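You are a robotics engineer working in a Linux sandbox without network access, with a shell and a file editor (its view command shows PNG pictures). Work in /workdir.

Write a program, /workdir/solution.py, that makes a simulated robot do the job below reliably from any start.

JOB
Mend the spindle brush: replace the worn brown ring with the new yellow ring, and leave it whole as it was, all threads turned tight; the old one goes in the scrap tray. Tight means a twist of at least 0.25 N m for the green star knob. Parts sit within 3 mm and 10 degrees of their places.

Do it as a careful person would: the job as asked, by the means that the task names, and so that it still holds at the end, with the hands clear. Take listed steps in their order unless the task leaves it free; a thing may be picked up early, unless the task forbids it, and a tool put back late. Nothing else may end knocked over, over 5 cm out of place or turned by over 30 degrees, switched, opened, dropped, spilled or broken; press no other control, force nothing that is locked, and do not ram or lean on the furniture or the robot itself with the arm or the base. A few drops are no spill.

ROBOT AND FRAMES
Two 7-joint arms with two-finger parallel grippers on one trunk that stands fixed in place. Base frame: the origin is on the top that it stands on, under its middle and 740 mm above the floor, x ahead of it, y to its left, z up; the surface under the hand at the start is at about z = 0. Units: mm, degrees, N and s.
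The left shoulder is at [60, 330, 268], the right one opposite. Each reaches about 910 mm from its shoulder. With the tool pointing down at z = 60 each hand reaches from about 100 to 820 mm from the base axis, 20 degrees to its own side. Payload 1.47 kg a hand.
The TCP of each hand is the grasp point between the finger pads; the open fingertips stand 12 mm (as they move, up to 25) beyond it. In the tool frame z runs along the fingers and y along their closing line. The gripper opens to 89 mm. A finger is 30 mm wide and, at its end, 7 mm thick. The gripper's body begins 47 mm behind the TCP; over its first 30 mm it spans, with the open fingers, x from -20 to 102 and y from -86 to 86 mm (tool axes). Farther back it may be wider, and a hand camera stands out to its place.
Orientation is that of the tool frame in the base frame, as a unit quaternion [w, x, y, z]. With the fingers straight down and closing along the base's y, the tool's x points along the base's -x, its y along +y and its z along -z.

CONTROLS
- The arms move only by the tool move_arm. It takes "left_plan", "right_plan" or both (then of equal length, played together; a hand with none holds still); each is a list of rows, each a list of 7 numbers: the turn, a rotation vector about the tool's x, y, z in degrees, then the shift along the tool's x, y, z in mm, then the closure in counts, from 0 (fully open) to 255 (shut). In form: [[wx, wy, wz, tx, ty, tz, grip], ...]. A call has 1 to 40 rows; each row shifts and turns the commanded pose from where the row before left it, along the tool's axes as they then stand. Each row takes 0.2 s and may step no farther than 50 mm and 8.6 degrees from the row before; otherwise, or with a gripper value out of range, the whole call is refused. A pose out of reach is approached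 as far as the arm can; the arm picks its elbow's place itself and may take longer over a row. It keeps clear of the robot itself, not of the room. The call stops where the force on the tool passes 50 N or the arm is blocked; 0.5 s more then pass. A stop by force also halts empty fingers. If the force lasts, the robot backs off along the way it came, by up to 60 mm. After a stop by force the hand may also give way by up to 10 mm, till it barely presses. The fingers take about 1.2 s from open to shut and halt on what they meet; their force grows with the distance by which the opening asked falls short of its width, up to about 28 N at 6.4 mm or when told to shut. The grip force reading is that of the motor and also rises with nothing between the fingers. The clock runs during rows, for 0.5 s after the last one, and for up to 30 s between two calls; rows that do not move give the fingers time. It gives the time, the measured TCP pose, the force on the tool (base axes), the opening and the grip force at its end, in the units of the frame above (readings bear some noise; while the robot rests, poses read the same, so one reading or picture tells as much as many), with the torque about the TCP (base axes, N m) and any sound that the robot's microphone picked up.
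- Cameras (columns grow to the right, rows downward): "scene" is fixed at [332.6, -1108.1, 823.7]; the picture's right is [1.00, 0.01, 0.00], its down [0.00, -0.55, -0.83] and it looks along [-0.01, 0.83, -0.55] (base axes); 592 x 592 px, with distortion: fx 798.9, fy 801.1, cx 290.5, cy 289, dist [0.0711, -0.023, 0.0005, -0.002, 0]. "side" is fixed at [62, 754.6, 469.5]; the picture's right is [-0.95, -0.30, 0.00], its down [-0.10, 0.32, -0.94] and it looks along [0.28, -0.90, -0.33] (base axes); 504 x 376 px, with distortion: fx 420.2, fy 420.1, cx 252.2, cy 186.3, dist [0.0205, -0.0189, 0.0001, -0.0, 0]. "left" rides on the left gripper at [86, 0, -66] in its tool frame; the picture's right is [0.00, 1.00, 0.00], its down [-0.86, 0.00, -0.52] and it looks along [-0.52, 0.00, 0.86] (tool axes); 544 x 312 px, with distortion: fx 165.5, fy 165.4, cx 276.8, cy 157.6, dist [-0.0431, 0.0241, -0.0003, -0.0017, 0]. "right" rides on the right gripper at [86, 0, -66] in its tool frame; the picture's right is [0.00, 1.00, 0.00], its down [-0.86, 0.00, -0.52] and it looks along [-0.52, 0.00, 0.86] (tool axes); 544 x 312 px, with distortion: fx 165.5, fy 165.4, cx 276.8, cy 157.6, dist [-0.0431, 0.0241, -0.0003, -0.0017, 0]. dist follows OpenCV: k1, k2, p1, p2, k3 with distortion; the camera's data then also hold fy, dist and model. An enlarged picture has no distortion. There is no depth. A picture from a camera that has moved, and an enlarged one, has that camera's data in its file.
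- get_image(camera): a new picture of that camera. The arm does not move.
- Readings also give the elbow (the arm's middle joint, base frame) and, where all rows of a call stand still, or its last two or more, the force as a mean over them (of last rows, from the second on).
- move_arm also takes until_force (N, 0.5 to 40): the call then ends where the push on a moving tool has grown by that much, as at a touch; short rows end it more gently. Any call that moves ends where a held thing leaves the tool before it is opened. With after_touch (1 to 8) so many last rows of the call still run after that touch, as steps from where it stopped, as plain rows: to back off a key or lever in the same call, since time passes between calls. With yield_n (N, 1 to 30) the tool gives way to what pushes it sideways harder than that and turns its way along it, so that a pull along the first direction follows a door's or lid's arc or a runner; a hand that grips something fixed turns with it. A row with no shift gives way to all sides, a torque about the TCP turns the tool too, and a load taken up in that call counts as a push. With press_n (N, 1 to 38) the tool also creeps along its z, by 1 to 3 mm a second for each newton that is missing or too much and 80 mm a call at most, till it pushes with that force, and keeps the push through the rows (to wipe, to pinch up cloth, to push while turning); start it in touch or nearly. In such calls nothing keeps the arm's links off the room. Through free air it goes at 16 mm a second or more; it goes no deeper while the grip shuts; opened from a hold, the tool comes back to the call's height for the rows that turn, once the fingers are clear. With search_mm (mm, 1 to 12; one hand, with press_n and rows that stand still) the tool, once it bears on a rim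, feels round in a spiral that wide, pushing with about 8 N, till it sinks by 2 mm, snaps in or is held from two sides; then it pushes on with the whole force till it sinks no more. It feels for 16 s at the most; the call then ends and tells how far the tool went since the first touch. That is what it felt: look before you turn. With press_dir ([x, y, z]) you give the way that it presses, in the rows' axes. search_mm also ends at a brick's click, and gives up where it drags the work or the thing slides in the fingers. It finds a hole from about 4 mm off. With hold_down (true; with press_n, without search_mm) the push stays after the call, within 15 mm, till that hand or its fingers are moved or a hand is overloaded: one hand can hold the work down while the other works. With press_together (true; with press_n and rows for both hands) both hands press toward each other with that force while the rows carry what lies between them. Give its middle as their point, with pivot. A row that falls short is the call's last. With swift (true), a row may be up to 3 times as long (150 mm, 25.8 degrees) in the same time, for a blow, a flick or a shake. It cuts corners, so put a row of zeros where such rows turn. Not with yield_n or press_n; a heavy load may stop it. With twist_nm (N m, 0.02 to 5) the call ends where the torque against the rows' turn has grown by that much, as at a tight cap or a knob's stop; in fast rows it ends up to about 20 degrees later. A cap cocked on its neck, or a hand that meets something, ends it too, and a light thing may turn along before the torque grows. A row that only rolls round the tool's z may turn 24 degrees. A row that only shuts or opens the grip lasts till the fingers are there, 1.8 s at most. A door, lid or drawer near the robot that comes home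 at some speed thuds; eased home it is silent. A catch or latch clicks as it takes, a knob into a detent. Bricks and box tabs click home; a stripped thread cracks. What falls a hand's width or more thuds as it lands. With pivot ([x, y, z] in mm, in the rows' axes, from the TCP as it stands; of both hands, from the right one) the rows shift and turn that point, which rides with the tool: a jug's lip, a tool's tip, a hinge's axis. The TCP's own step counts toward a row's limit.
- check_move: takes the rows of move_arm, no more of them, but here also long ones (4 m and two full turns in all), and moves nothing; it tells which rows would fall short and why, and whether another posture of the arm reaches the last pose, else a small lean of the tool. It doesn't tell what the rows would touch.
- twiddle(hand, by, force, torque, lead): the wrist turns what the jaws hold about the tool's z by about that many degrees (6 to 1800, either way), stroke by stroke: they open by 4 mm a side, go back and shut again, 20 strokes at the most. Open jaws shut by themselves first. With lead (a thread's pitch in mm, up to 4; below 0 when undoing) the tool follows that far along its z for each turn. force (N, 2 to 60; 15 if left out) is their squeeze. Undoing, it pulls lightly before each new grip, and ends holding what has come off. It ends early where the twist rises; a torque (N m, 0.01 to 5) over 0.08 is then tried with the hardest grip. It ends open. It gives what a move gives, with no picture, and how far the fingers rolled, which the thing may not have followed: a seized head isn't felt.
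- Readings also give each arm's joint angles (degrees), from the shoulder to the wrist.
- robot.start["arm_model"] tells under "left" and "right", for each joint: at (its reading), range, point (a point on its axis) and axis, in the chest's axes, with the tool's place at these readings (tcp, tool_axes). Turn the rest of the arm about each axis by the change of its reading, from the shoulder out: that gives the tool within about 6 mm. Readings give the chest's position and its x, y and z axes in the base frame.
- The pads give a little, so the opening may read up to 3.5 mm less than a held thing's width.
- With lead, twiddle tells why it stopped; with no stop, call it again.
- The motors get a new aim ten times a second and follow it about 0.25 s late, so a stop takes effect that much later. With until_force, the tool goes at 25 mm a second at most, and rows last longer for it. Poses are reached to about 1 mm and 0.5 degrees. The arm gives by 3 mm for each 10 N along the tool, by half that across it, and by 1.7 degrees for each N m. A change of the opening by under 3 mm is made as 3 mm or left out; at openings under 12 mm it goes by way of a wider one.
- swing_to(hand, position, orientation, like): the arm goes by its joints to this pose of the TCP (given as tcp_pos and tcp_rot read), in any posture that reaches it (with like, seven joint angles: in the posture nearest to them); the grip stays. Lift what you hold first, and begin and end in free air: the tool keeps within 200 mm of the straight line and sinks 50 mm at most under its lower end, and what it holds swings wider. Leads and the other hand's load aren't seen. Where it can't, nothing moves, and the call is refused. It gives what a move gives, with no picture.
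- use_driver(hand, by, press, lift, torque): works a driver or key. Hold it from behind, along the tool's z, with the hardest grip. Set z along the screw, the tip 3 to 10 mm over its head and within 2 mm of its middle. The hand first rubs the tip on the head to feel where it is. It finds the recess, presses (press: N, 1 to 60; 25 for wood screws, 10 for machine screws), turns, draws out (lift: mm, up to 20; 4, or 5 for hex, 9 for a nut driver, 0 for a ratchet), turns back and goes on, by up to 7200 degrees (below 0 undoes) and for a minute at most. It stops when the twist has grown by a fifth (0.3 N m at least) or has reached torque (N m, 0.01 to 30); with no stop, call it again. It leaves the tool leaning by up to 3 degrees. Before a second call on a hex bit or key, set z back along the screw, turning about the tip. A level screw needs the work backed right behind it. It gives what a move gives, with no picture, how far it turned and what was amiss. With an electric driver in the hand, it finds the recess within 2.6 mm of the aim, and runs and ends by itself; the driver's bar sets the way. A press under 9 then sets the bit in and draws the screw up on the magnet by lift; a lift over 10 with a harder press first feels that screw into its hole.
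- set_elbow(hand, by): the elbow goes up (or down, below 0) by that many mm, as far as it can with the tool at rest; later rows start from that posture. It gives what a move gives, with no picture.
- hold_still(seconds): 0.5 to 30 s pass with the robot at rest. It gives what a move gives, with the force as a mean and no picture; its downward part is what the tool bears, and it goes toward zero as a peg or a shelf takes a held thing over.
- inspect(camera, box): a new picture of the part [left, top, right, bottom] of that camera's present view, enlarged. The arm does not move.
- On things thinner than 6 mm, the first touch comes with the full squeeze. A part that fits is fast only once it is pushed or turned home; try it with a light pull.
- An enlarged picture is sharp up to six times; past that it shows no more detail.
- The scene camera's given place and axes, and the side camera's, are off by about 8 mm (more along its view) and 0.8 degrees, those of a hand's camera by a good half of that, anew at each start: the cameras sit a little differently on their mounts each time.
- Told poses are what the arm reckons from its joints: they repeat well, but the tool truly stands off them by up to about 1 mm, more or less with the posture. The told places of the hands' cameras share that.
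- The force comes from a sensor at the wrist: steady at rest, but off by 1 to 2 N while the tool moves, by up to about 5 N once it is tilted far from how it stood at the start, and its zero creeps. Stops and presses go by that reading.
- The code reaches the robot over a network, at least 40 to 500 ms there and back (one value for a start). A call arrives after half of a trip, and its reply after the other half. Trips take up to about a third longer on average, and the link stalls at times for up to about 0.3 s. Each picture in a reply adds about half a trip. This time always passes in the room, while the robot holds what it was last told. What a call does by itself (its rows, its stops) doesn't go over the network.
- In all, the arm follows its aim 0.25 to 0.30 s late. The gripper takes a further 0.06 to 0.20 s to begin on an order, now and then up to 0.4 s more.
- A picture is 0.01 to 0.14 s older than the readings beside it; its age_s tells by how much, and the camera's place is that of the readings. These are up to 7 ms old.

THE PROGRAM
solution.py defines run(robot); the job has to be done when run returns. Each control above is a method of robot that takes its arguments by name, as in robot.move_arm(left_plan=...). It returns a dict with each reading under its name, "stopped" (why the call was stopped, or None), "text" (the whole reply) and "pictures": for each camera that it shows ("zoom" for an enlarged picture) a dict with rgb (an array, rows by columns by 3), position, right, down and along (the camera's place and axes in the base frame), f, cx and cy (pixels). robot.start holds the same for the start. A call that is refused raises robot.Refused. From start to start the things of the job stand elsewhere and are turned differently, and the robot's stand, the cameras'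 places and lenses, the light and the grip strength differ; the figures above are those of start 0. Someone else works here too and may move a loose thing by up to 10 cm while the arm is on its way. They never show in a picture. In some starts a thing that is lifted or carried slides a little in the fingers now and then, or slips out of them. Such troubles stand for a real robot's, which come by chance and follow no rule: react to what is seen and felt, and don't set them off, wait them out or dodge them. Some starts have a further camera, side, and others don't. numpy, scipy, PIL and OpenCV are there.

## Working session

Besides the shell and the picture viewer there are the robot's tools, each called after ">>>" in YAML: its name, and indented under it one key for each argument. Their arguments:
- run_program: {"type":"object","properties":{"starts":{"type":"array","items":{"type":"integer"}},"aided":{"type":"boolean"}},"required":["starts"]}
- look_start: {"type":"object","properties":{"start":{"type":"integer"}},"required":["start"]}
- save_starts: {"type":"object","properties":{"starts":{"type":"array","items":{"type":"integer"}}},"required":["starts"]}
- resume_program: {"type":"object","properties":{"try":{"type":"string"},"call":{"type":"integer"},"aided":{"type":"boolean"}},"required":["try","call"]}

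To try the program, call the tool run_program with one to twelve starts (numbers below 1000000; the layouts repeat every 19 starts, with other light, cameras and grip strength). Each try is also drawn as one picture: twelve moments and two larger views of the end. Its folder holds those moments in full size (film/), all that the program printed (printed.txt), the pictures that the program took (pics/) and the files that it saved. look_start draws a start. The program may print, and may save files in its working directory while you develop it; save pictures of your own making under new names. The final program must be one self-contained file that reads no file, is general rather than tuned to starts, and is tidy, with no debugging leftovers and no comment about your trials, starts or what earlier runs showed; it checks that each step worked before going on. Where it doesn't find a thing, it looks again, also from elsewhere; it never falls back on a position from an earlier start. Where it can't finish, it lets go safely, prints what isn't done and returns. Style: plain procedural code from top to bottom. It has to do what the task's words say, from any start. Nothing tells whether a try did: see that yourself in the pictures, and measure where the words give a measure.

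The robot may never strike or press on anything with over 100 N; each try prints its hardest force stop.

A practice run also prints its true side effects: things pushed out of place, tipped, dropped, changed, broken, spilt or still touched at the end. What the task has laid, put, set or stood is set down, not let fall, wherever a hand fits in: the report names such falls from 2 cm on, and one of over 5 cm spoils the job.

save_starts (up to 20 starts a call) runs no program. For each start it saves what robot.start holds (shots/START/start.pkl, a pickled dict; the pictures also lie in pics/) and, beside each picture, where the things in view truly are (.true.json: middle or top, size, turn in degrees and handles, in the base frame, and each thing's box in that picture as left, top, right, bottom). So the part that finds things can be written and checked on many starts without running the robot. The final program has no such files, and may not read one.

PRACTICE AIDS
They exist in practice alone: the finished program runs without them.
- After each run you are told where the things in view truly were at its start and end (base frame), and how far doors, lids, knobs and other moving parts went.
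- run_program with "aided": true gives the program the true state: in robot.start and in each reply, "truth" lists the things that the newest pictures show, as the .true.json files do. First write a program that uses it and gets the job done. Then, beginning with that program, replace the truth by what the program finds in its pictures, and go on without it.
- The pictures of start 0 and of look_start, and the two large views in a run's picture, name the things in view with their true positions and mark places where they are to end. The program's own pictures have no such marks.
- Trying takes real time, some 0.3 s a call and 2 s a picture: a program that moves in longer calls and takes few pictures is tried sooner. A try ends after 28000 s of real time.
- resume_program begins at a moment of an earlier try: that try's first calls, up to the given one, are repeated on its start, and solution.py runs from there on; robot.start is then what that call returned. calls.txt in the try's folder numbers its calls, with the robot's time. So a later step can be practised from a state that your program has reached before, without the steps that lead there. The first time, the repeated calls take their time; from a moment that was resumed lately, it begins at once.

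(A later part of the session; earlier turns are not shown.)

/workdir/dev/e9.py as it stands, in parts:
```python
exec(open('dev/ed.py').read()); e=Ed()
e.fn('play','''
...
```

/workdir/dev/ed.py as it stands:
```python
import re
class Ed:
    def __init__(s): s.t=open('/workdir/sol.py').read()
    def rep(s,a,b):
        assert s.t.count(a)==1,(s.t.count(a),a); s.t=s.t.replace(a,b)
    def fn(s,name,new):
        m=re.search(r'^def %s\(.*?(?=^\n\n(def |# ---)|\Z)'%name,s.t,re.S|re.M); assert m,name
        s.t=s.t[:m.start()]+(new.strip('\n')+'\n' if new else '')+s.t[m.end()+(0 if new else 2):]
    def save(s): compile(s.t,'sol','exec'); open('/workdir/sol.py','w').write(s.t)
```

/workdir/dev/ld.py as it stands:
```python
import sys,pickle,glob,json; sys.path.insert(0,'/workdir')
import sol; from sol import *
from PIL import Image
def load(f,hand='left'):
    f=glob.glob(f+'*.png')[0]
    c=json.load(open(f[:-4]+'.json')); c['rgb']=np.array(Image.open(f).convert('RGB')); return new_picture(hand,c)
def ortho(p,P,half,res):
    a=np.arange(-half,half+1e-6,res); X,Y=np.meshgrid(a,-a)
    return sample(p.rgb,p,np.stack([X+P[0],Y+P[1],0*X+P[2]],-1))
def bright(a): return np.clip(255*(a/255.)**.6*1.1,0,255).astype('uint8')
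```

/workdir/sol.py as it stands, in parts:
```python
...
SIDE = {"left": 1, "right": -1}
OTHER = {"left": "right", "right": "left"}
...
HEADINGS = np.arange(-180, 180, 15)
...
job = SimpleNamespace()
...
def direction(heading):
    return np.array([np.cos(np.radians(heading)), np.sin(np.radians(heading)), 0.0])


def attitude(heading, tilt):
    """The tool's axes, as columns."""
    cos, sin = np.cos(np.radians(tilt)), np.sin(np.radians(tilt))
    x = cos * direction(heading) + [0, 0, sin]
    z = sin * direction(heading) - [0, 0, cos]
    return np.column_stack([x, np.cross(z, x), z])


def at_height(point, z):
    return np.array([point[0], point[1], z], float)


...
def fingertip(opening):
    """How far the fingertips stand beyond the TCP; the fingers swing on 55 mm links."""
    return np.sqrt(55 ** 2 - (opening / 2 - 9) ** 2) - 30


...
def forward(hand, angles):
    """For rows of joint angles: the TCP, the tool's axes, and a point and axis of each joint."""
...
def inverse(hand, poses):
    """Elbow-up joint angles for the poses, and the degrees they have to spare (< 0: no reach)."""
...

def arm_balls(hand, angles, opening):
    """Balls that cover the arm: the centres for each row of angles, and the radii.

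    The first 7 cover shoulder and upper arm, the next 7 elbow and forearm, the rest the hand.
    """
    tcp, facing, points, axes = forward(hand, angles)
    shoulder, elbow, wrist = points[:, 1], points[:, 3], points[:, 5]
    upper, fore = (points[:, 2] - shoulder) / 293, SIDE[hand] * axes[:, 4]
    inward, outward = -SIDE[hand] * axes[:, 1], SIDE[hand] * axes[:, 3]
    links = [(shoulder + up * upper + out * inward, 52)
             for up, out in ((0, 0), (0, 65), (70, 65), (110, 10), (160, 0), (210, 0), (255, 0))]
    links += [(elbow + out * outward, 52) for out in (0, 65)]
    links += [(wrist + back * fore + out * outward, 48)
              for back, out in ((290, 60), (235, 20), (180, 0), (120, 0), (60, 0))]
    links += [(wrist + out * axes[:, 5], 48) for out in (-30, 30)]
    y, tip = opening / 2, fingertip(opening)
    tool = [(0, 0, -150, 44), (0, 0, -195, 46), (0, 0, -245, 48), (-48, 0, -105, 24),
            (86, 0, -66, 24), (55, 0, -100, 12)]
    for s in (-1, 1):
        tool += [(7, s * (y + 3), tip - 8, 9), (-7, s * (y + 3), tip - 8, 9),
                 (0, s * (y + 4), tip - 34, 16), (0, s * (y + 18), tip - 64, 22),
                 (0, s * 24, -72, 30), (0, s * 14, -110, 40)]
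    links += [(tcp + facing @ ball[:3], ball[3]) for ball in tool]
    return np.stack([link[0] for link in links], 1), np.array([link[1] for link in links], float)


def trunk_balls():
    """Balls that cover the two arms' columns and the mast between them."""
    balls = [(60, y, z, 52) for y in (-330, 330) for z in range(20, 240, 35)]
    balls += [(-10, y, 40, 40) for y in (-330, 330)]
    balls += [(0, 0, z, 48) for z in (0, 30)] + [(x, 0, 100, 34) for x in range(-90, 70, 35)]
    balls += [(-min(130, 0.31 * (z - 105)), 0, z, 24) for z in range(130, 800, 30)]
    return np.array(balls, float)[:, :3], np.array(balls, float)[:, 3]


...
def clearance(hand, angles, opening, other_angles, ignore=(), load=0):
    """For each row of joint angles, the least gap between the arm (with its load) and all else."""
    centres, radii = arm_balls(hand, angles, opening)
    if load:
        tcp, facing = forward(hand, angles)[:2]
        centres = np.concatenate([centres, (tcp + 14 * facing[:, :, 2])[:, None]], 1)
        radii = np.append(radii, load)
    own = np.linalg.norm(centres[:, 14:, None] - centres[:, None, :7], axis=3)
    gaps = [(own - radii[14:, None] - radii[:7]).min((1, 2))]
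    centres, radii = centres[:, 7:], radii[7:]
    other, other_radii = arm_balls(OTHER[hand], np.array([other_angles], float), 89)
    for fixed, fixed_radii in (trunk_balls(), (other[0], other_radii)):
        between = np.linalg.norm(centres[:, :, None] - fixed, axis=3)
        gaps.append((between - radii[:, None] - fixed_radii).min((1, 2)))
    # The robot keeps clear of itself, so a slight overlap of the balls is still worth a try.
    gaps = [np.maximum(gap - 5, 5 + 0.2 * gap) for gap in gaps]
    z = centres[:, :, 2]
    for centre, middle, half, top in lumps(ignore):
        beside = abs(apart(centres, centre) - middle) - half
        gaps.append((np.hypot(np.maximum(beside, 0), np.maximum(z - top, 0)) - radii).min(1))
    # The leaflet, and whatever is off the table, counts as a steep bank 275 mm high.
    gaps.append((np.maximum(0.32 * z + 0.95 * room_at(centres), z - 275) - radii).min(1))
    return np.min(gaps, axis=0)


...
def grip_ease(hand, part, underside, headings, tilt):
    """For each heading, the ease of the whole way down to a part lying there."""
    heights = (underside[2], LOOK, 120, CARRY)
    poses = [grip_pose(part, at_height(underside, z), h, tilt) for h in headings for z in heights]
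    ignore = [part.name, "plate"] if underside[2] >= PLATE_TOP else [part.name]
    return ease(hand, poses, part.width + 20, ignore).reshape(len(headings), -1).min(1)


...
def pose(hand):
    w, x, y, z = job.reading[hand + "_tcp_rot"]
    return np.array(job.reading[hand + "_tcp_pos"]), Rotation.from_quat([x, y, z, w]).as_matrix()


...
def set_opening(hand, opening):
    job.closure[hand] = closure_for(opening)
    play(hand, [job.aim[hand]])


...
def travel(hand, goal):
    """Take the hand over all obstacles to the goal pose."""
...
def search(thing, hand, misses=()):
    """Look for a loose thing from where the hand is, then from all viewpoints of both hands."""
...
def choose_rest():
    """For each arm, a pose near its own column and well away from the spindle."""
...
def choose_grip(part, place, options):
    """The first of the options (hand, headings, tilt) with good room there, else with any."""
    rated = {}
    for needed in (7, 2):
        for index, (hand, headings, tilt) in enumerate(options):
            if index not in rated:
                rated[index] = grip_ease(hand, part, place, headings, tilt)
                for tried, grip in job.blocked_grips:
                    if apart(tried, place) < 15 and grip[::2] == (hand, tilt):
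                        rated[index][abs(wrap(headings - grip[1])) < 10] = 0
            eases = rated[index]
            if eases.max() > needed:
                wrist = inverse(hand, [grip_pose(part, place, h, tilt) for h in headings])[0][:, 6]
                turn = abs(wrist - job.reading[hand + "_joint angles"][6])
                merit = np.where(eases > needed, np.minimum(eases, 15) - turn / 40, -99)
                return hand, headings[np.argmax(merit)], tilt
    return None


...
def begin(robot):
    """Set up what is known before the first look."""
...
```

>>> run_program:
  starts: [0]
  aided: true

```text
start 0: the program ran to its end; ended at 22 s after 10 calls; force stops 0; side effects: none; picture: runs/015_start0/film.png
truly, at the start (base frame, mm): black ring middle [223.0, -120.0, 32.0], turned -90.0 degrees; black ring middle [223.0, -120.0, 58.0], turned -90.0 degrees; yellow ring middle [201.0, -216.0, 8.0], turned -39.0 degrees; red spacer middle [223.0, -120.0, 97.0], turned -90.0 degrees; white ring middle [223.0, -120.0, 110.0], turned -90.0 degrees; red spacer middle [223.0, -120.0, 123.0], turned -90.0 degrees; white ring middle [223.0, -120.0, 136.0], turned -90.0 degrees; silver flange middle [223.0, -120.0, 149.0], turned -90.0 degrees; green star knob middle [223.0, -120.0, 164.0], turned -90.0 degrees; worn brown ring middle [223.0, -120.0, 84.0], turned -90.0 degrees; brush scrap top [250.0, 165.0, 4.0], turned -87.0 degrees; leaflet middle [574.0, -201.0, 133.0], turned -94.0 degrees; scrap tray middle [250.0, 165.0, 15.0], turned -87.0 degrees
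truly, at the end (base frame, mm): black ring middle [223.0, -120.0, 32.0], turned -90.0 degrees; black ring middle [223.0, -120.0, 58.0], turned -90.0 degrees; yellow ring middle [201.0, -216.0, 8.0], turned -39.0 degrees; red spacer middle [223.0, -120.0, 97.0], turned -90.0 degrees; white ring middle [223.0, -120.0, 110.0], turned -90.0 degrees; red spacer middle [223.0, -120.0, 123.0], turned -90.0 degrees; white ring middle [223.0, -120.0, 136.0], turned -90.0 degrees; silver flange middle [223.0, -120.0, 149.0], turned -90.0 degrees; green star knob middle [223.0, -120.0, 164.0], turned -90.0 degrees; worn brown ring middle [223.0, -120.0, 84.0], turned -90.0 degrees; brush scrap top [250.0, 165.0, 4.0], turned -87.0 degrees; scrap tray middle [250.0, 165.0, 15.0], turned -87.0 degrees
left hand would fall short: row 24, 25, 26, 27, 28, 29, 30, 31, 32, 33, 34 (row 24: the arm would meet the other arm; short by 10.0 mm and 0.0 degrees; no clear posture reaches the last pose from here) ['stopped', 'text', 'left hand would fall short', 'truth', 'pictures']
left hand would fall short: row 24, 25, 26, 27, 28, 29, 30, 31, 32, 33, 34 (row 24: the arm would meet the other arm; short by 6.0 mm and 0.0 degrees; no clear posture reaches the last pose from here) ['stopped', 'text', 'left hand would fall short', 'truth', 'pictures']
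left hand would fall short: row 16, 17, 18, 19, 20, 21, 22, 23, 24, 25, 26, 27, 28, 29, 30 (row 16: the arm would meet the robot's body; short by 5.0 mm and 0.0 degrees; no clear posture reaches the last pose from here)
```

```bash
cd /workdir && cat > dev/probe.py <<'EOF'


def run(robot):
    import pickle, re
    begin(robot)
    job.stack=[]; job.things=[]
    job.room[:] = 1000
    rng = np.random.default_rng(int(abs(robot.start['left_tcp_pos'][0])*10))
    out = []
    def rows_to(cur, poses, grip):
        p, R = cur; plan = []
        for q, S in poses:
            plan.append([*Rotation.from_matrix(R.T @ S).as_rotvec(degrees=True).tolist(), *(R.T @ (q - p)).tolist(), grip])
            p, R = q, S
        return plan
    for hand, s in SIDE.items(): set_opening(hand, 75)
    for hand, s in SIDE.items():
        o = OTHER[hand]
        for turn, opening in ((0, 75), (45, 48), (75, 75)):
            travel(hand, (np.array([340., 330 * s, 450]), attitude(0, 0)))
            travel(o, (np.array([60, -330 * s, 450]) + 280 * direction(-s * turn), attitude(-s * turn, 0)))
            travel(hand, (np.array([380., 60 * s, 400]), attitude(-40 * s, 0)))
            set_opening(hand, opening)
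            cur = pose(hand); now = np.array(job.reading[hand + '_joint angles'])
            n = 0
            while n < 110:
                kind = rng.choice(3, p=[.45, .3, .25])
                centre = np.array([(60, -330 * s, 0), (60, 330 * s, 0), (0, 0, 0)][kind], float)
                b = s * [rng.uniform(10, 95), rng.uniform(-110, 30), rng.uniform(-50, 100)][kind]
                z = rng.choice([27, 27, 72, 130, 180, 243, 320]); tilt = rng.choice([0, 35, 35, 50]); h = rng.uniform(-180, 180)
                poses = [(at_height(centre + d * direction(b), z), attitude(h, tilt)) for d in np.linspace(290, 45, 36)]
                J, spare = inverse(hand, poses)
                if spare[:8].min() < 5: continue
                t, f = forward(hand, np.linspace(now, J[0], 5)[1:-1])[:2]
                r = robot.check_move(**{hand + '_plan': rows_to(cur, list(zip(t, f)) + poses, job.closure[hand])})
                out.append(dict(hand=hand, kind=kind, z=z, tilt=tilt, h=h, poses=poses, J=J, spare=spare, opening=opening, other=job.reading[o + '_joint angles'], text=r['text']))
                n += 1
    pickle.dump((out, robot.start['arm_model'], robot.start['chest position']), open('probe.pkl', 'wb'))
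EOF
cat sol.py dev/probe.py > solution.py
```

```text
(no output)
```

>>> run_program:
  starts: [0,1]
  aided: true

```text
start 0: the program ran to its end; ended at 334 s after 688 calls; force stops 0; side effects: none; picture: runs/016_start0/film.png
truly, at the start (base frame, mm): black ring middle [223.0, -120.0, 32.0], turned -90.0 degrees; black ring middle [223.0, -120.0, 58.0], turned -90.0 degrees; yellow ring middle [201.0, -216.0, 8.0], turned -39.0 degrees; red spacer middle [223.0, -120.0, 97.0], turned -90.0 degrees; white ring middle [223.0, -120.0, 110.0], turned -90.0 degrees; red spacer middle [223.0, -120.0, 123.0], turned -90.0 degrees; white ring middle [223.0, -120.0, 136.0], turned -90.0 degrees; silver flange middle [223.0, -120.0, 149.0], turned -90.0 degrees; green star knob middle [223.0, -120.0, 164.0], turned -90.0 degrees; worn brown ring middle [223.0, -120.0, 84.0], turned -90.0 degrees; brush scrap top [250.0, 165.0, 4.0], turned -87.0 degrees; leaflet middle [574.0, -201.0, 133.0], turned -94.0 degrees; scrap tray middle [250.0, 165.0, 15.0], turned -87.0 degrees
truly, at the end (base frame, mm): black ring middle [223.0, -120.0, 32.0], turned -90.0 degrees; black ring middle [223.0, -120.0, 58.0], turned -90.0 degrees; yellow ring middle [201.0, -216.0, 8.0], turned -39.0 degrees; red spacer middle [223.0, -120.0, 97.0], turned -90.0 degrees; white ring middle [223.0, -120.0, 110.0], turned -90.0 degrees; red spacer middle [223.0, -120.0, 123.0], turned -90.0 degrees; white ring middle [223.0, -120.0, 136.0], turned -90.0 degrees; silver flange middle [223.0, -120.0, 149.0], turned -90.0 degrees; green star knob middle [223.0, -120.0, 164.0], turned -90.0 degrees; worn brown ring middle [223.0, -120.0, 84.0], turned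 -90.0 degrees; brush scrap top [250.0, 165.0, 4.0], turned -87.0 degrees; leaflet middle [574.0, -201.0, 133.0], turned -94.0 degrees

start 1: the program ran to its end; ended at 193 s after 688 calls; force stops 0; side effects: none; picture: runs/016_start1/film.png
truly, at the start (base frame, mm): black ring middle [223.0, -120.0, 32.0], turned -90.0 degrees; black ring middle [223.0, -120.0, 58.0], turned -90.0 degrees; yellow ring middle [259.0, -17.0, 8.0], turned -35.0 degrees; red spacer middle [223.0, -120.0, 97.0], turned -90.0 degrees; white ring middle [223.0, -120.0, 110.0], turned -90.0 degrees; red spacer middle [223.0, -120.0, 123.0], turned -90.0 degrees; white ring middle [223.0, -120.0, 136.0], turned -90.0 degrees; silver flange middle [223.0, -120.0, 149.0], turned -90.0 degrees; green star knob middle [223.0, -120.0, 164.0], turned -90.0 degrees; worn brown ring middle [223.0, -120.0, 84.0], turned -90.0 degrees; brush scrap top [250.0, 165.0, 4.0], turned -87.0 degrees; leaflet middle [556.0, -96.0, 133.0], turned -100.0 degrees
truly, at the end (base frame, mm): black ring middle [223.0, -120.0, 32.0], turned -90.0 degrees; black ring middle [223.0, -120.0, 58.0], turned -90.0 degrees; yellow ring middle [259.0, -17.0, 8.0], turned -35.0 degrees; red spacer middle [223.0, -120.0, 97.0], turned -90.0 degrees; white ring middle [223.0, -120.0, 110.0], turned -90.0 degrees; red spacer middle [223.0, -120.0, 123.0], turned -90.0 degrees; white ring middle [223.0, -120.0, 136.0], turned -90.0 degrees; silver flange middle [223.0, -120.0, 149.0], turned -90.0 degrees; green star knob middle [223.0, -120.0, 164.0], turned -90.0 degrees; worn brown ring middle [223.0, -120.0, 84.0], turned -90.0 degrees; brush scrap top [250.0, 165.0, 4.0], turned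 -87.0 degrees; leaflet middle [556.0, -96.0, 133.0], turned -100.0 degrees
```

```bash
cd /workdir && cat > dev/t7.py <<'EOF'
exec(open('dev/ld.py').read())
import re,collections
np.set_printoptions(precision=0,suppress=True,linewidth=200)
D=[]
for s in (0,1):
    out,model,chest=pickle.load(open(f'runs/016_start{s}/probe.pkl','rb'))
    job.robot=SimpleNamespace(start={'arm_model':model,'chest position':chest})
    for o in out:
        m=re.search(r'\(row (\d+): ([^;]*);(?: short by ([\d.]+) mm)?',o['text'])
        if not m: o['row']=40; o['why']='none'
        else: o['row']=int(m.group(1)); o['why']=m.group(2)
        i=o['row']-4   # first failing index
        o['i']=i
        if i<2: o['why']='early '+o['why']; D.append(o); continue
        h=o['hand']
        c,r=arm_balls(h,o['J'],o['opening']); o['c']=c; o['r']=r
        oc,orr=arm_balls(OTHER[h],np.array([o['other']]),89); o['oc']=oc[0]; o['orr']=orr
        D.append(o)
pickle.dump(D,open('/tmp/D.pkl','wb'))
print(collections.Counter((int(o['kind']),o['why']) for o in D))
tc,tr=trunk_balls()
for kind in (0,1,2):
  for why in sorted({o['why'] for o in D if o['kind']==kind and 'early' not in o['why'] and 'meet' in o['why']}):
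    G=collections.defaultdict(list)
    for o in D:
        if o['kind']!=kind or o['why']!=why or o['spare'][o['i']]<-50: continue
        c=(o['c'][o['i']]+o['c'][o['i']-1])/2; r=o['r']
        fc=np.vstack([tc,o['oc'],c[:7]]); fr=np.hstack([tr,o['orr'],r[:7]])
        g=np.linalg.norm(c[14:,None]-fc,axis=2)-r[14:,None]-fr
        a,b=np.unravel_index(g.argmin(),g.shape)
        nb='col' if b<14 else 'foot' if b<16 else 'mast0' if b<18 else 'mast1' if b<23 else 'mast2' if b<len(tc) else 'oth' if b<len(tc)+len(o['orr']) else 'own'
        aa=a+14; aa=aa-6 if aa>=28 else aa
        G[(nb,int(aa))].append(g.min())
    print(kind,why)
    for k in sorted(G):
        if len(G[k])>2: print('   ',k,len(G[k]),np.percentile(G[k],[0,10,50,90,100]))
EOF
python3 dev/t7.py
```

```text
Counter({(0, 'the arm would meet the other arm'): 427, (1, "the arm would meet the robot's body"): 312, (2, "the arm would meet the robot's body"): 116, (0, "the arm would meet the robot's body"): 106, (2, 'none'): 93, (0, 'early the arm would meet the other arm'): 67, (1, "early the arm would meet the robot's body"): 53, (0, "early the arm would meet the robot's body"): 48, (2, "early the arm would meet the robot's body"): 23, (1, 'joint 4 at its end (1 is at the shoulder)'): 21, (1, 'joint 2, 4 at its end (1 is at the shoulder)'): 20, (2, 'early the arm would meet the other arm'): 13, (2, 'the arm would meet the other arm'): 12, (0, 'the arm is stretched'): 3, (1, 'joint 4, 7 at its end (1 is at the shoulder)'): 3, (1, 'early the arm would meet the other arm'): 3})
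0 the arm would meet the other arm
    ('col', 20) 4 [ 0.  0.  3. 14. 17.]
    ('col', 25) 3 [12. 13. 16. 18. 19.]
    ('mast2', 15) 3 [12. 13. 16. 21. 22.]
    ('oth', 14) 21 [-20. -18.   5.  14.  17.]
    ('oth', 15) 21 [-23. -13.   1.  11.  25.]
    ('oth', 16) 5 [-1. -0.  9. 17. 18.]
    ('oth', 17) 29 [-6.  1. 17. 26. 27.]
    ('oth', 18) 80 [-10.   1.  11.  21.  29.]
    ('oth', 19) 30 [-3.  1.  9. 16. 21.]
    ('oth', 20) 107 [-10.  -2.  10.  20.  28.]
    ('oth', 22) 27 [-2.  6. 18. 27. 30.]
    ('oth', 23) 5 [ 2.  4.  8. 15. 17.]
    ('oth', 25) 59 [-6.  8. 18. 36. 42.]
    ('oth', 27) 29 [ 1.  9. 17. 23. 38.]
0 the arm would meet the robot's body
    ('col', 20) 36 [-11.  -3.  10.  18.  25.]
    ('col', 22) 14 [ 9. 14. 21. 31. 34.]
    ('col', 25) 26 [13. 15. 23. 35. 37.]
    ('oth', 14) 6 [-4. -0. 10. 18. 22.]
    ('oth', 15) 5 [-0.  3. 16. 25. 28.]
    ('oth', 18) 5 [ 9. 11. 16. 24. 29.]
    ('oth', 20) 6 [21. 24. 27. 31. 34.]
1 the arm would meet the robot's body
    ('col', 15) 3 [17. 17. 19. 23. 24.]
    ('col', 20) 15 [11. 11. 19. 24. 29.]
    ('col', 22) 34 [ 4.  9. 18. 28. 37.]
    ('col', 25) 46 [ 2.  5. 17. 26. 36.]
    ('own', 19) 8 [ 1.  4.  7. 12. 12.]
    ('own', 20) 27 [-15.  -7.  -2.  12.  15.]
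    ('own', 22) 41 [-36. -22.   9.  15.  22.]
    ('own', 23) 39 [-44. -24.   9.  15.  23.]
    ('own', 25) 40 [-52. -10.   9.  20.  30.]
    ('own', 27) 3 [-14. -13.  -9.  12.  17.]
2 the arm would meet the other arm
    ('oth', 18) 10 [-4.  8. 12. 24. 27.]
2 the arm would meet the robot's body
    ('mast1', 17) 4 [-24. -23. -21. -16. -13.]
    ('mast1', 19) 5 [-36. -32. -20. -13. -10.]
    ('mast1', 20) 12 [-47. -43. -22.  -5.  -2.]
    ('mast1', 22) 4 [-25. -23. -18. -15. -13.]
    ('mast1', 23) 5 [-19. -19. -17. -17. -17.]
    ('mast1', 24) 5 [-34. -30. -24. -11.  -9.]
    ('mast1', 25) 11 [-45. -29. -11.  -7.  -7.]
    ('mast1', 26) 25 [-44. -42. -34. -21.  -8.]
    ('mast1', 27) 8 [-53. -53. -49. -27. -11.]
    ('mast2', 14) 5 [-16. -15.  -6.  -4.  -3.]
    ('mast2', 15) 7 [-17. -16.  -9.  -1.   7.]
    ('mast2', 18) 8 [-10.  -9.  -3.   4.   4.]
    ('mast2', 20) 3 [-8. -7. -3. -2. -1.]
    ('mast2', 25) 7 [-12. -10.  -4.   5.   7.]
```

```bash
cd /workdir && cat > dev/t8.py <<'EOF'
exec(open('dev/ld.py').read())
import re,collections
np.set_printoptions(precision=0,suppress=True,linewidth=200)
D=[]
for s in (0,1):
    out,model,chest=pickle.load(open(f'runs/016_start{s}/probe.pkl','rb'))
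    job.robot=SimpleNamespace(start={'arm_model':model,'chest position':chest})
    for o in out:
        m=re.search(r'\(row (\d+): ([^;]*);(?: short by ([\d.]+) mm)?',o['text'])
        if not m or 'meet' not in m.group(2) or o['kind']==2: continue
        i=int(m.group(1))-4
        if i<2 or o['spare'][i]<-50: continue
        f=np.clip(1-float(m.group(3) or 3)/7,0,1)
        J=o['J'][i-1]*(1-f)+o['J'][i]*f; h=o['hand']
        tcp,F,P,A=[x[0] for x in forward(h,J[None])]
        def frame(h,J):
            t,F,P,A=[x[0] for x in forward(h,np.array([J],float))]
            return P[1],(P[2]-P[1])/293,-SIDE[h]*A[1]
        D.append(dict(tcp=tcp,F=F,w=P[5],wa=A[5],fore=SIDE[h]*A[4],op=o['opening'],kind=o['kind'],oth=frame(OTHER[h],o['other']),own=frame(h,J),z=o['z'],tilt=o['tilt'],J=J))
pickle.dump(D,open('/tmp/D2.pkl','wb')); print(len(D))
g=lambda k:np.array([d[k] for d in D])
tcp,F,w,wa,op,kind,oth,own,fore=map(g,'tcp F w wa op kind oth own fore'.split())
y=op/2; tip=fingertip(op)
T0=np.array([(0,0,-150,44),(0,0,-195,46),(0,0,-245,48),(-48,0,-105,24),(86,0,-66,24),(55,0,-100,12)],float)
F0=np.array([(7,3,-8,9),(0,4,-34,16),(0,18,-64,22)],float); B0=np.array([(0,24,-72,30),(0,14,-110,40)],float)
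S0=np.array([(0,0,52),(0,65,52),(70,65,52),(110,10,52),(160,0,52),(210,0,52),(255,0,52)],float)
x0=np.hstack([T0.ravel(),F0.ravel(),B0.ravel(),S0.ravel(),[52,48,30,18]])
def un(x):
    a=np.cumsum([T0.size,F0.size,B0.size,S0.size]); p=np.split(x,a)
    return p[0].reshape(-1,4),p[1].reshape(-1,4),p[2].reshape(-1,4),p[3].reshape(-1,3),p[4]
def gaps(x):
    T,Fi,B,S,(rc,rw,ow,mar)=un(x); L=[];R=[]
    for b in T: L.append(np.tile(b[:3],(len(D),1))); R.append(b[3])
    for s in (-1,1):
        for k,b in enumerate(Fi):
            for sx in ((-1,1) if k==0 else (1,)): L.append(np.stack([0*y+sx*b[0],s*(y+b[1]),tip+b[2]],1)); R.append(b[3])
        for b in B: L.append(np.tile(b[:3]*(1,s,1),(len(D),1))); R.append(b[3])
    C=tcp[:,None]+np.einsum('nij,bnj->nbi',F,np.array(L))
    C=np.concatenate([C,(w+ow*wa)[:,None],(w-ow*wa)[:,None]],1); R=np.array(R+[rw,rw])
    G=[]
    for fr in (oth,own):
        O=fr[:,0][:,None]+S[:,0,None]*fr[:,1][:,None]+S[:,1,None]*fr[:,2][:,None]
        G.append((np.linalg.norm(C[:,:,None]-O[:,None],axis=3)-R[:,None]-S[:,2]).min((1,2)))
    col=np.minimum(np.hypot(C[...,0]-60,C[...,1]-330),np.hypot(C[...,0]-60,C[...,1]+330))
    G.append((np.hypot(col,np.maximum(C[...,2]-230,0))-rc-R).min(1))
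    return np.array(G)-mar
if __name__=='__main__':
    r0=gaps(x0); 
    for k in (0,1): print('before',k,np.percentile(r0.min(0)[kind==k],[1,10,50,90,99]))
    sel=(kind==0)|(r0.argmin(0)==2)
    fit=least_squares(lambda x:np.hstack([gaps(x).min(0)[sel]/3,(x-x0)/12]),x0,loss='soft_l1',max_nfev=25)
    r=gaps(fit.x)
    for k in (0,1): print('after',k,np.percentile(r.min(0)[(kind==k)&sel],[1,10,50,90,99]))
    print('own',np.percentile(r.min(0)[~sel],[1,10,50,90,99]))
    for a in un(fit.x): print(a)
EOF
time python3 dev/t8.py
```

```text
791
before 0 [-32. -17.  -3.  10.  24.]
before 1 [-59. -27.  -5.   7.  17.]
after 0 [-10.  -4.   0.   6.  21.]
after 1 [-16. -12.  -1.  10.  15.]
own [-47. -19.  -1.  14.  23.]
[[   2.   -4. -149.   41.]
 [   0.    0. -197.   46.]
 [   0.    0. -256.   43.]
 [ -28.   -0. -100.   38.]
 [  91.   -2.  -84.   22.]
 [  55.    0. -100.   12.]]
[[-12.   6.  -6.  13.]
 [ -0.   4. -34.  16.]
 [  2.  31. -78.  19.]]
[[  -0.   24.  -72.   30.]
 [   2.   20. -110.   39.]]
[[ 22.   7.  59.]
 [  4.  85.  46.]
 [ 48.  91.  41.]
 [103.  55.  65.]
 [160.  -1.  50.]
 [209.  -3.  43.]
 [255.  39.  41.]]
[61. 39. 18.  6.]
real	0m22.964s
user	0m23.784s
sys	0m0.109s
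```

```bash
cd /workdir && cat > dev/e10.py <<'EOF'
exec(open('dev/ed.py').read()); e=Ed()
e.fn('arm_balls','''
def arm_balls(hand, angles, opening):
    """Balls that cover the arm: the centres for each row of angles, and the radii.

    The first 7 cover shoulder and upper arm, the next 7 elbow and forearm, the rest the hand.
    """
    tcp, facing, points, axes = forward(hand, angles)
    shoulder, elbow, wrist = points[:, 1], points[:, 3], points[:, 5]
    upper, fore = (points[:, 2] - shoulder) / 293, SIDE[hand] * axes[:, 4]
    inward, outward = -SIDE[hand] * axes[:, 1], SIDE[hand] * axes[:, 3]
    links = [(shoulder + up * upper + out * inward, radius) for up, out, radius in (
        (20, 5, 56), (5, 85, 43), (50, 88, 40), (105, 52, 60), (160, 0, 48), (210, 0, 46),
        (255, 20, 48))]
    links += [(elbow + out * outward, 52) for out in (0, 65)]
    links += [(wrist + back * fore + out * outward, 48)
              for back, out in ((290, 60), (235, 20), (180, 0), (120, 0), (60, 0))]
    links += [(wrist + out * axes[:, 5], 44) for out in (-22, 22)]
    y, tip = opening / 2, fingertip(opening)
    tool = [(0, 0, -150, 42), (0, 0, -195, 46), (0, 0, -250, 44), (-35, 0, -102, 35),
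            (86, 0, -66, 22), (90, 0, -88, 20), (55, 0, -100, 12)]
    for s in (-1, 1):
        tool += [(9, s * (y + 4), tip - 8, 10), (-9, s * (y + 4), tip - 8, 10),
                 (0, s * (y + 4), tip - 34, 16), (0, s * (y + 28), tip - 74, 21),
                 (0, s * 24, -72, 30), (0, s * 18, -110, 40)]
    links += [(tcp + facing @ ball[:3], ball[3]) for ball in tool]
    return np.stack([link[0] for link in links], 1), np.array([link[1] for link in links], float)
''')
e.rep("balls = [(60, y, z, 52) for y in (-330, 330) for z in range(20, 240, 35)]","balls = [(60, y, z, 60) for y in (-330, 330) for z in range(20, 240, 35)]")
e.save()
EOF
python3 dev/e10.py; cat > dev/t9.py <<'EOF'
exec(open('dev/ld.py').read())
import re,collections
np.set_printoptions(precision=0,suppress=True,linewidth=200)
B=[];FREE=[];O=[]
for s in (0,1):
    out,model,chest=pickle.load(open(f'runs/016_start{s}/probe.pkl','rb'))
    job.robot=SimpleNamespace(start={'arm_model':model,'chest position':chest})
    for o in out:
        m=re.search(r'\(row (\d+): ([^;]*);(?: short by ([\d.]+) mm)?',o['text'])
        if not m:
            if o['spare'][-1]>-50 and o['kind']==2: c,r=arm_balls(o['hand'],o['J'][-1:],o['opening']); FREE.append(c[0,7:])
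            continue
        i=int(m.group(1))-4
        if i<2 or o['spare'][i]<-50 or 'meet' not in m.group(2): continue
        f=np.clip(1-float(m.group(3) or 3)/7,0,1)
        J=o['J'][i-1]*(1-f)+o['J'][i]*f
        c,r=arm_balls(o['hand'],J[None],o['opening'])
        if o['kind']==2:
            if 'body' in m.group(2): B.append(c[0,7:])
        else:
            oc,orr=arm_balls(OTHER[o['hand']],np.array([o['other']]),89); tc,tr=trunk_balls()
            fc=np.vstack([tc[:16],oc[0],c[0,:7]]); fr=np.hstack([tr[:16],orr,r[:7]])
            O.append((o['kind'],(np.linalg.norm(c[0,14:,None]-fc,axis=2)-r[14:,None]-fr).min()))
O=np.array(O)
for k in (0,1): print(k,np.percentile(O[O[:,0]==k,1],[1,10,25,50,75,90,99]))
B=np.array(B);FREE=np.array(FREE); r=r[7:]
def seg(C,a,b,R):
    t=np.clip((C-a)@(b-a)/((b-a)@(b-a)),0,1); return (np.linalg.norm(C-a-t[...,None]*(b-a),axis=-1)-r-R).min(1)
def gp(C,x):
    p=lambda a,b:np.array([a,0,b])
    return np.minimum.reduce([seg(C,p(x[0],-20),p(x[0],x[1]),x[2]),seg(C,p(x[3],x[4]),p(x[5],500),x[6]),seg(C,p(x[7],x[8]),p(x[9],x[8]),x[10])])-8
x0=np.array([0,30,45,0,105,-122,20,-60,100,20,20.])
fit=least_squares(lambda x:np.hstack([gp(B,x)/3,np.minimum(gp(FREE,x),0)/3,(x-x0)/30]),x0,loss='soft_l1')
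print(len(B),len(FREE),fit.x,np.percentile(gp(B,fit.x),[1,10,50,90,99]),np.percentile(gp(FREE,fit.x),[1,10,50]))
EOF
python3 dev/t9.py; python3 - <<'EOF'
from PIL import Image
import glob
ims=[Image.open(f'/workdir/shots/{s}/pics/000_{c}.png').convert('RGB').resize((500,450)) for s,c in ((0,'scene'),(3,'side'),(7,'scene'))]
o=Image.new('RGB',(1500,450)); [o.paste(i,(500*k,0)) for k,i in enumerate(ims)]; o.save('/tmp/a.png')
EOF
```

```text
0 [-7.  1.  6.  9. 13. 17. 27.]
1 [-37.  -4.   3.   9.  17.  22.  32.]
114 91 [   4.   23.   39.   -4.  108. -105.    7.  -60.   67.    8.   18.] [-9. -4.  0.  5.  9.] [-4.  6. 23.]
```

View /tmp/a.png

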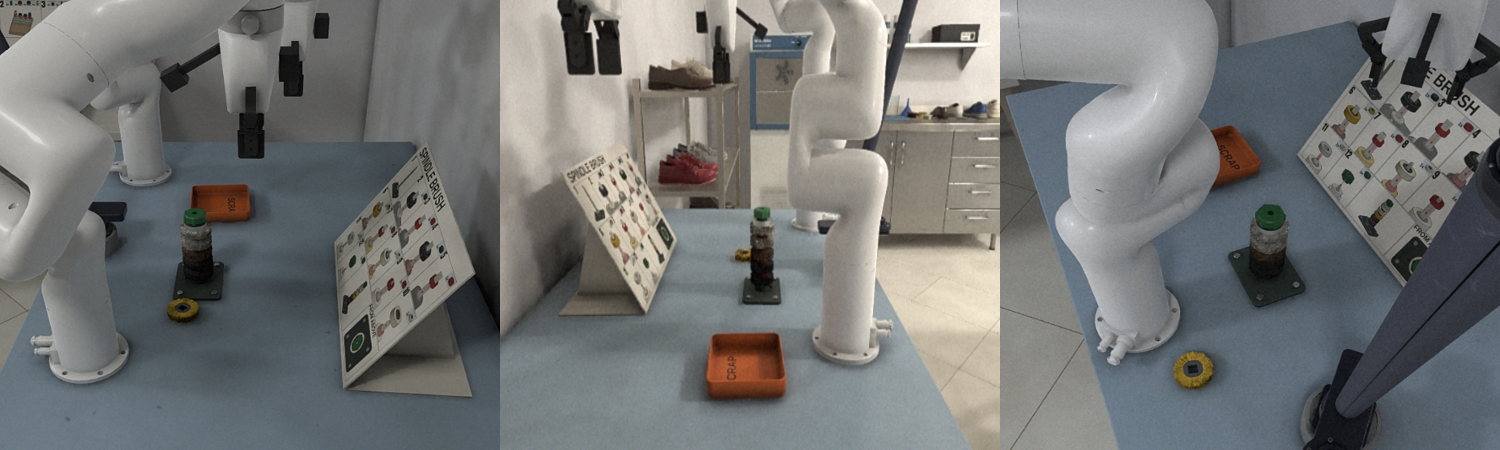

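```bash
cd /workdir && cat > dev/e11.py <<'EOF'
exec(open('dev/ed.py').read()); e=Ed()
e.rep("""    balls += [(-10, y, 40, 40) for y in (-330, 330)]
    balls += [(0, 0, z, 48) for z in (0, 30)] + [(x, 0, 100, 34) for x in range(-90, 70, 35)]
    balls += [(-min(130, 0.31 * (z - 105)), 0, z, 24) for z in range(130, 800, 30)]
""","""    balls += [(-10, y, 40, 34) for y in (-330, 330)]
    balls += [(0, 0, z, 42) for z in (0, 30)] + [(x, 0, 92, 22) for x in range(-90, 50, 26)]
    balls += [(-min(130, 0.29 * (z - 105)), 0, z, 16) for z in range(130, 800, 25)]
""")
e.rep("""    # The robot keeps clear of itself, so a slight overlap of the balls is still worth a try.
    gaps = [np.maximum(gap - 5, 5 + 0.2 * gap) for gap in gaps]
""","""    # The robot keeps about 9 mm clear of itself unasked, so a little less is still worth a try.
    gaps = [np.maximum(gap - 9, 2.2 + 0.2 * gap) for gap in gaps]
""")
e.rep("for needed in (7, 2):\n        for index","for needed in (9, 4.5, 2):\n        for index")
e.rep("merit = np.where(eases > needed, np.minimum(eases, 15) - turn / 40, -99)","merit = np.where(eases > needed, np.minimum(eases, 15) - turn * needed / 400, -99)")
e.save()
EOF
python3 dev/e11.py; cat > dev/t10.py <<'EOF'
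exec(open('dev/ld.py').read())
np.set_printoptions(precision=0,suppress=True,linewidth=200)
rb=SimpleNamespace(start=pickle.load(open('shots/3/start.pkl','rb'))); begin(rb); job.room[:]=1000
job.axis=np.array([400.,0,0]); choose_rest(); job.axis=None
def best(p):
    return [max(grip_ease(h,job.yellow,p,HEADINGS,t).max() for h in SIDE) for t in (0,15,35,50,62)]
for R in (100,115,130):
    print('col',R,[np.array(best(np.array([60,330,0.])+R*direction(a))) for a in (90,45,0,-45,-90,-120)])
for R in (75,90,105):
    print('mast',R,[np.array(best(R*direction(a))) for a in (0,30,60,90,120)])
EOF
time python3 dev/t10.py | sed 's/array//g'
```

```text
col 100 [([-200.,  -34.,    1.,   -1.,   -5.]), ([-200.,   -9.,    1.,   -1.,   -5.]), ([-5., -3.,  1., 10., 16.]), ([-5., -3.,  1.,  1.,  3.]), ([-12.,  -6.,   1.,  -1.,  -1.]), ([-13.,  -9.,   1.,  -1.,  -4.])]
col 115 [([-200., -200.,    5.,    2.,   -3.]), ([-200.,   -4.,    5.,    2.,   -0.]), ([-3.,  2.,  5., 25., 22.]), ([-4., -3.,  5.,  2.,  9.]), ([-10.,  -5.,   5.,   2.,  -0.]), ([-10.,  -7.,   5.,   2.,  -2.])]
col 130 [([-200., -200.,   11.,    6.,   -2.]), ([-200.,  -32.,   11.,    6.,    4.]), ([-0.,  5., 17., 29., 33.]), ([-1., -0., 11.,  6., 20.]), ([-7., -4., 11.,  6.,  1.]), ([-8., -5., 11.,  6., -1.])]
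mast 75 [([-2.,  1.,  2.,  5., 15.]), ([ 1.,  1.,  3.,  8., 12.]), ([1., 1., 4., 4., 5.]), ([2., 1., 1., 1., 0.]), ([-1., -1.,  3.,  4.,  4.])]
mast 90 [([ 0.,  3.,  3., 13., 24.]), ([ 2.,  3.,  4., 20., 22.]), ([3., 3., 6., 7., 9.]), ([4., 3., 3., 4., 3.]), ([ 2.,  1.,  6., 15.,  7.])]
mast 105 [([ 2.,  4.,  5., 25., 24.]), ([ 4.,  5., 10., 29., 29.]), ([ 9.,  9., 11., 14.,  9.]), ([ 9.,  5.,  5., 14.,  5.]), ([ 4.,  3., 19., 20., 12.])]
real	0m17.524s
user	0m16.533s
sys	0m1.167s
```

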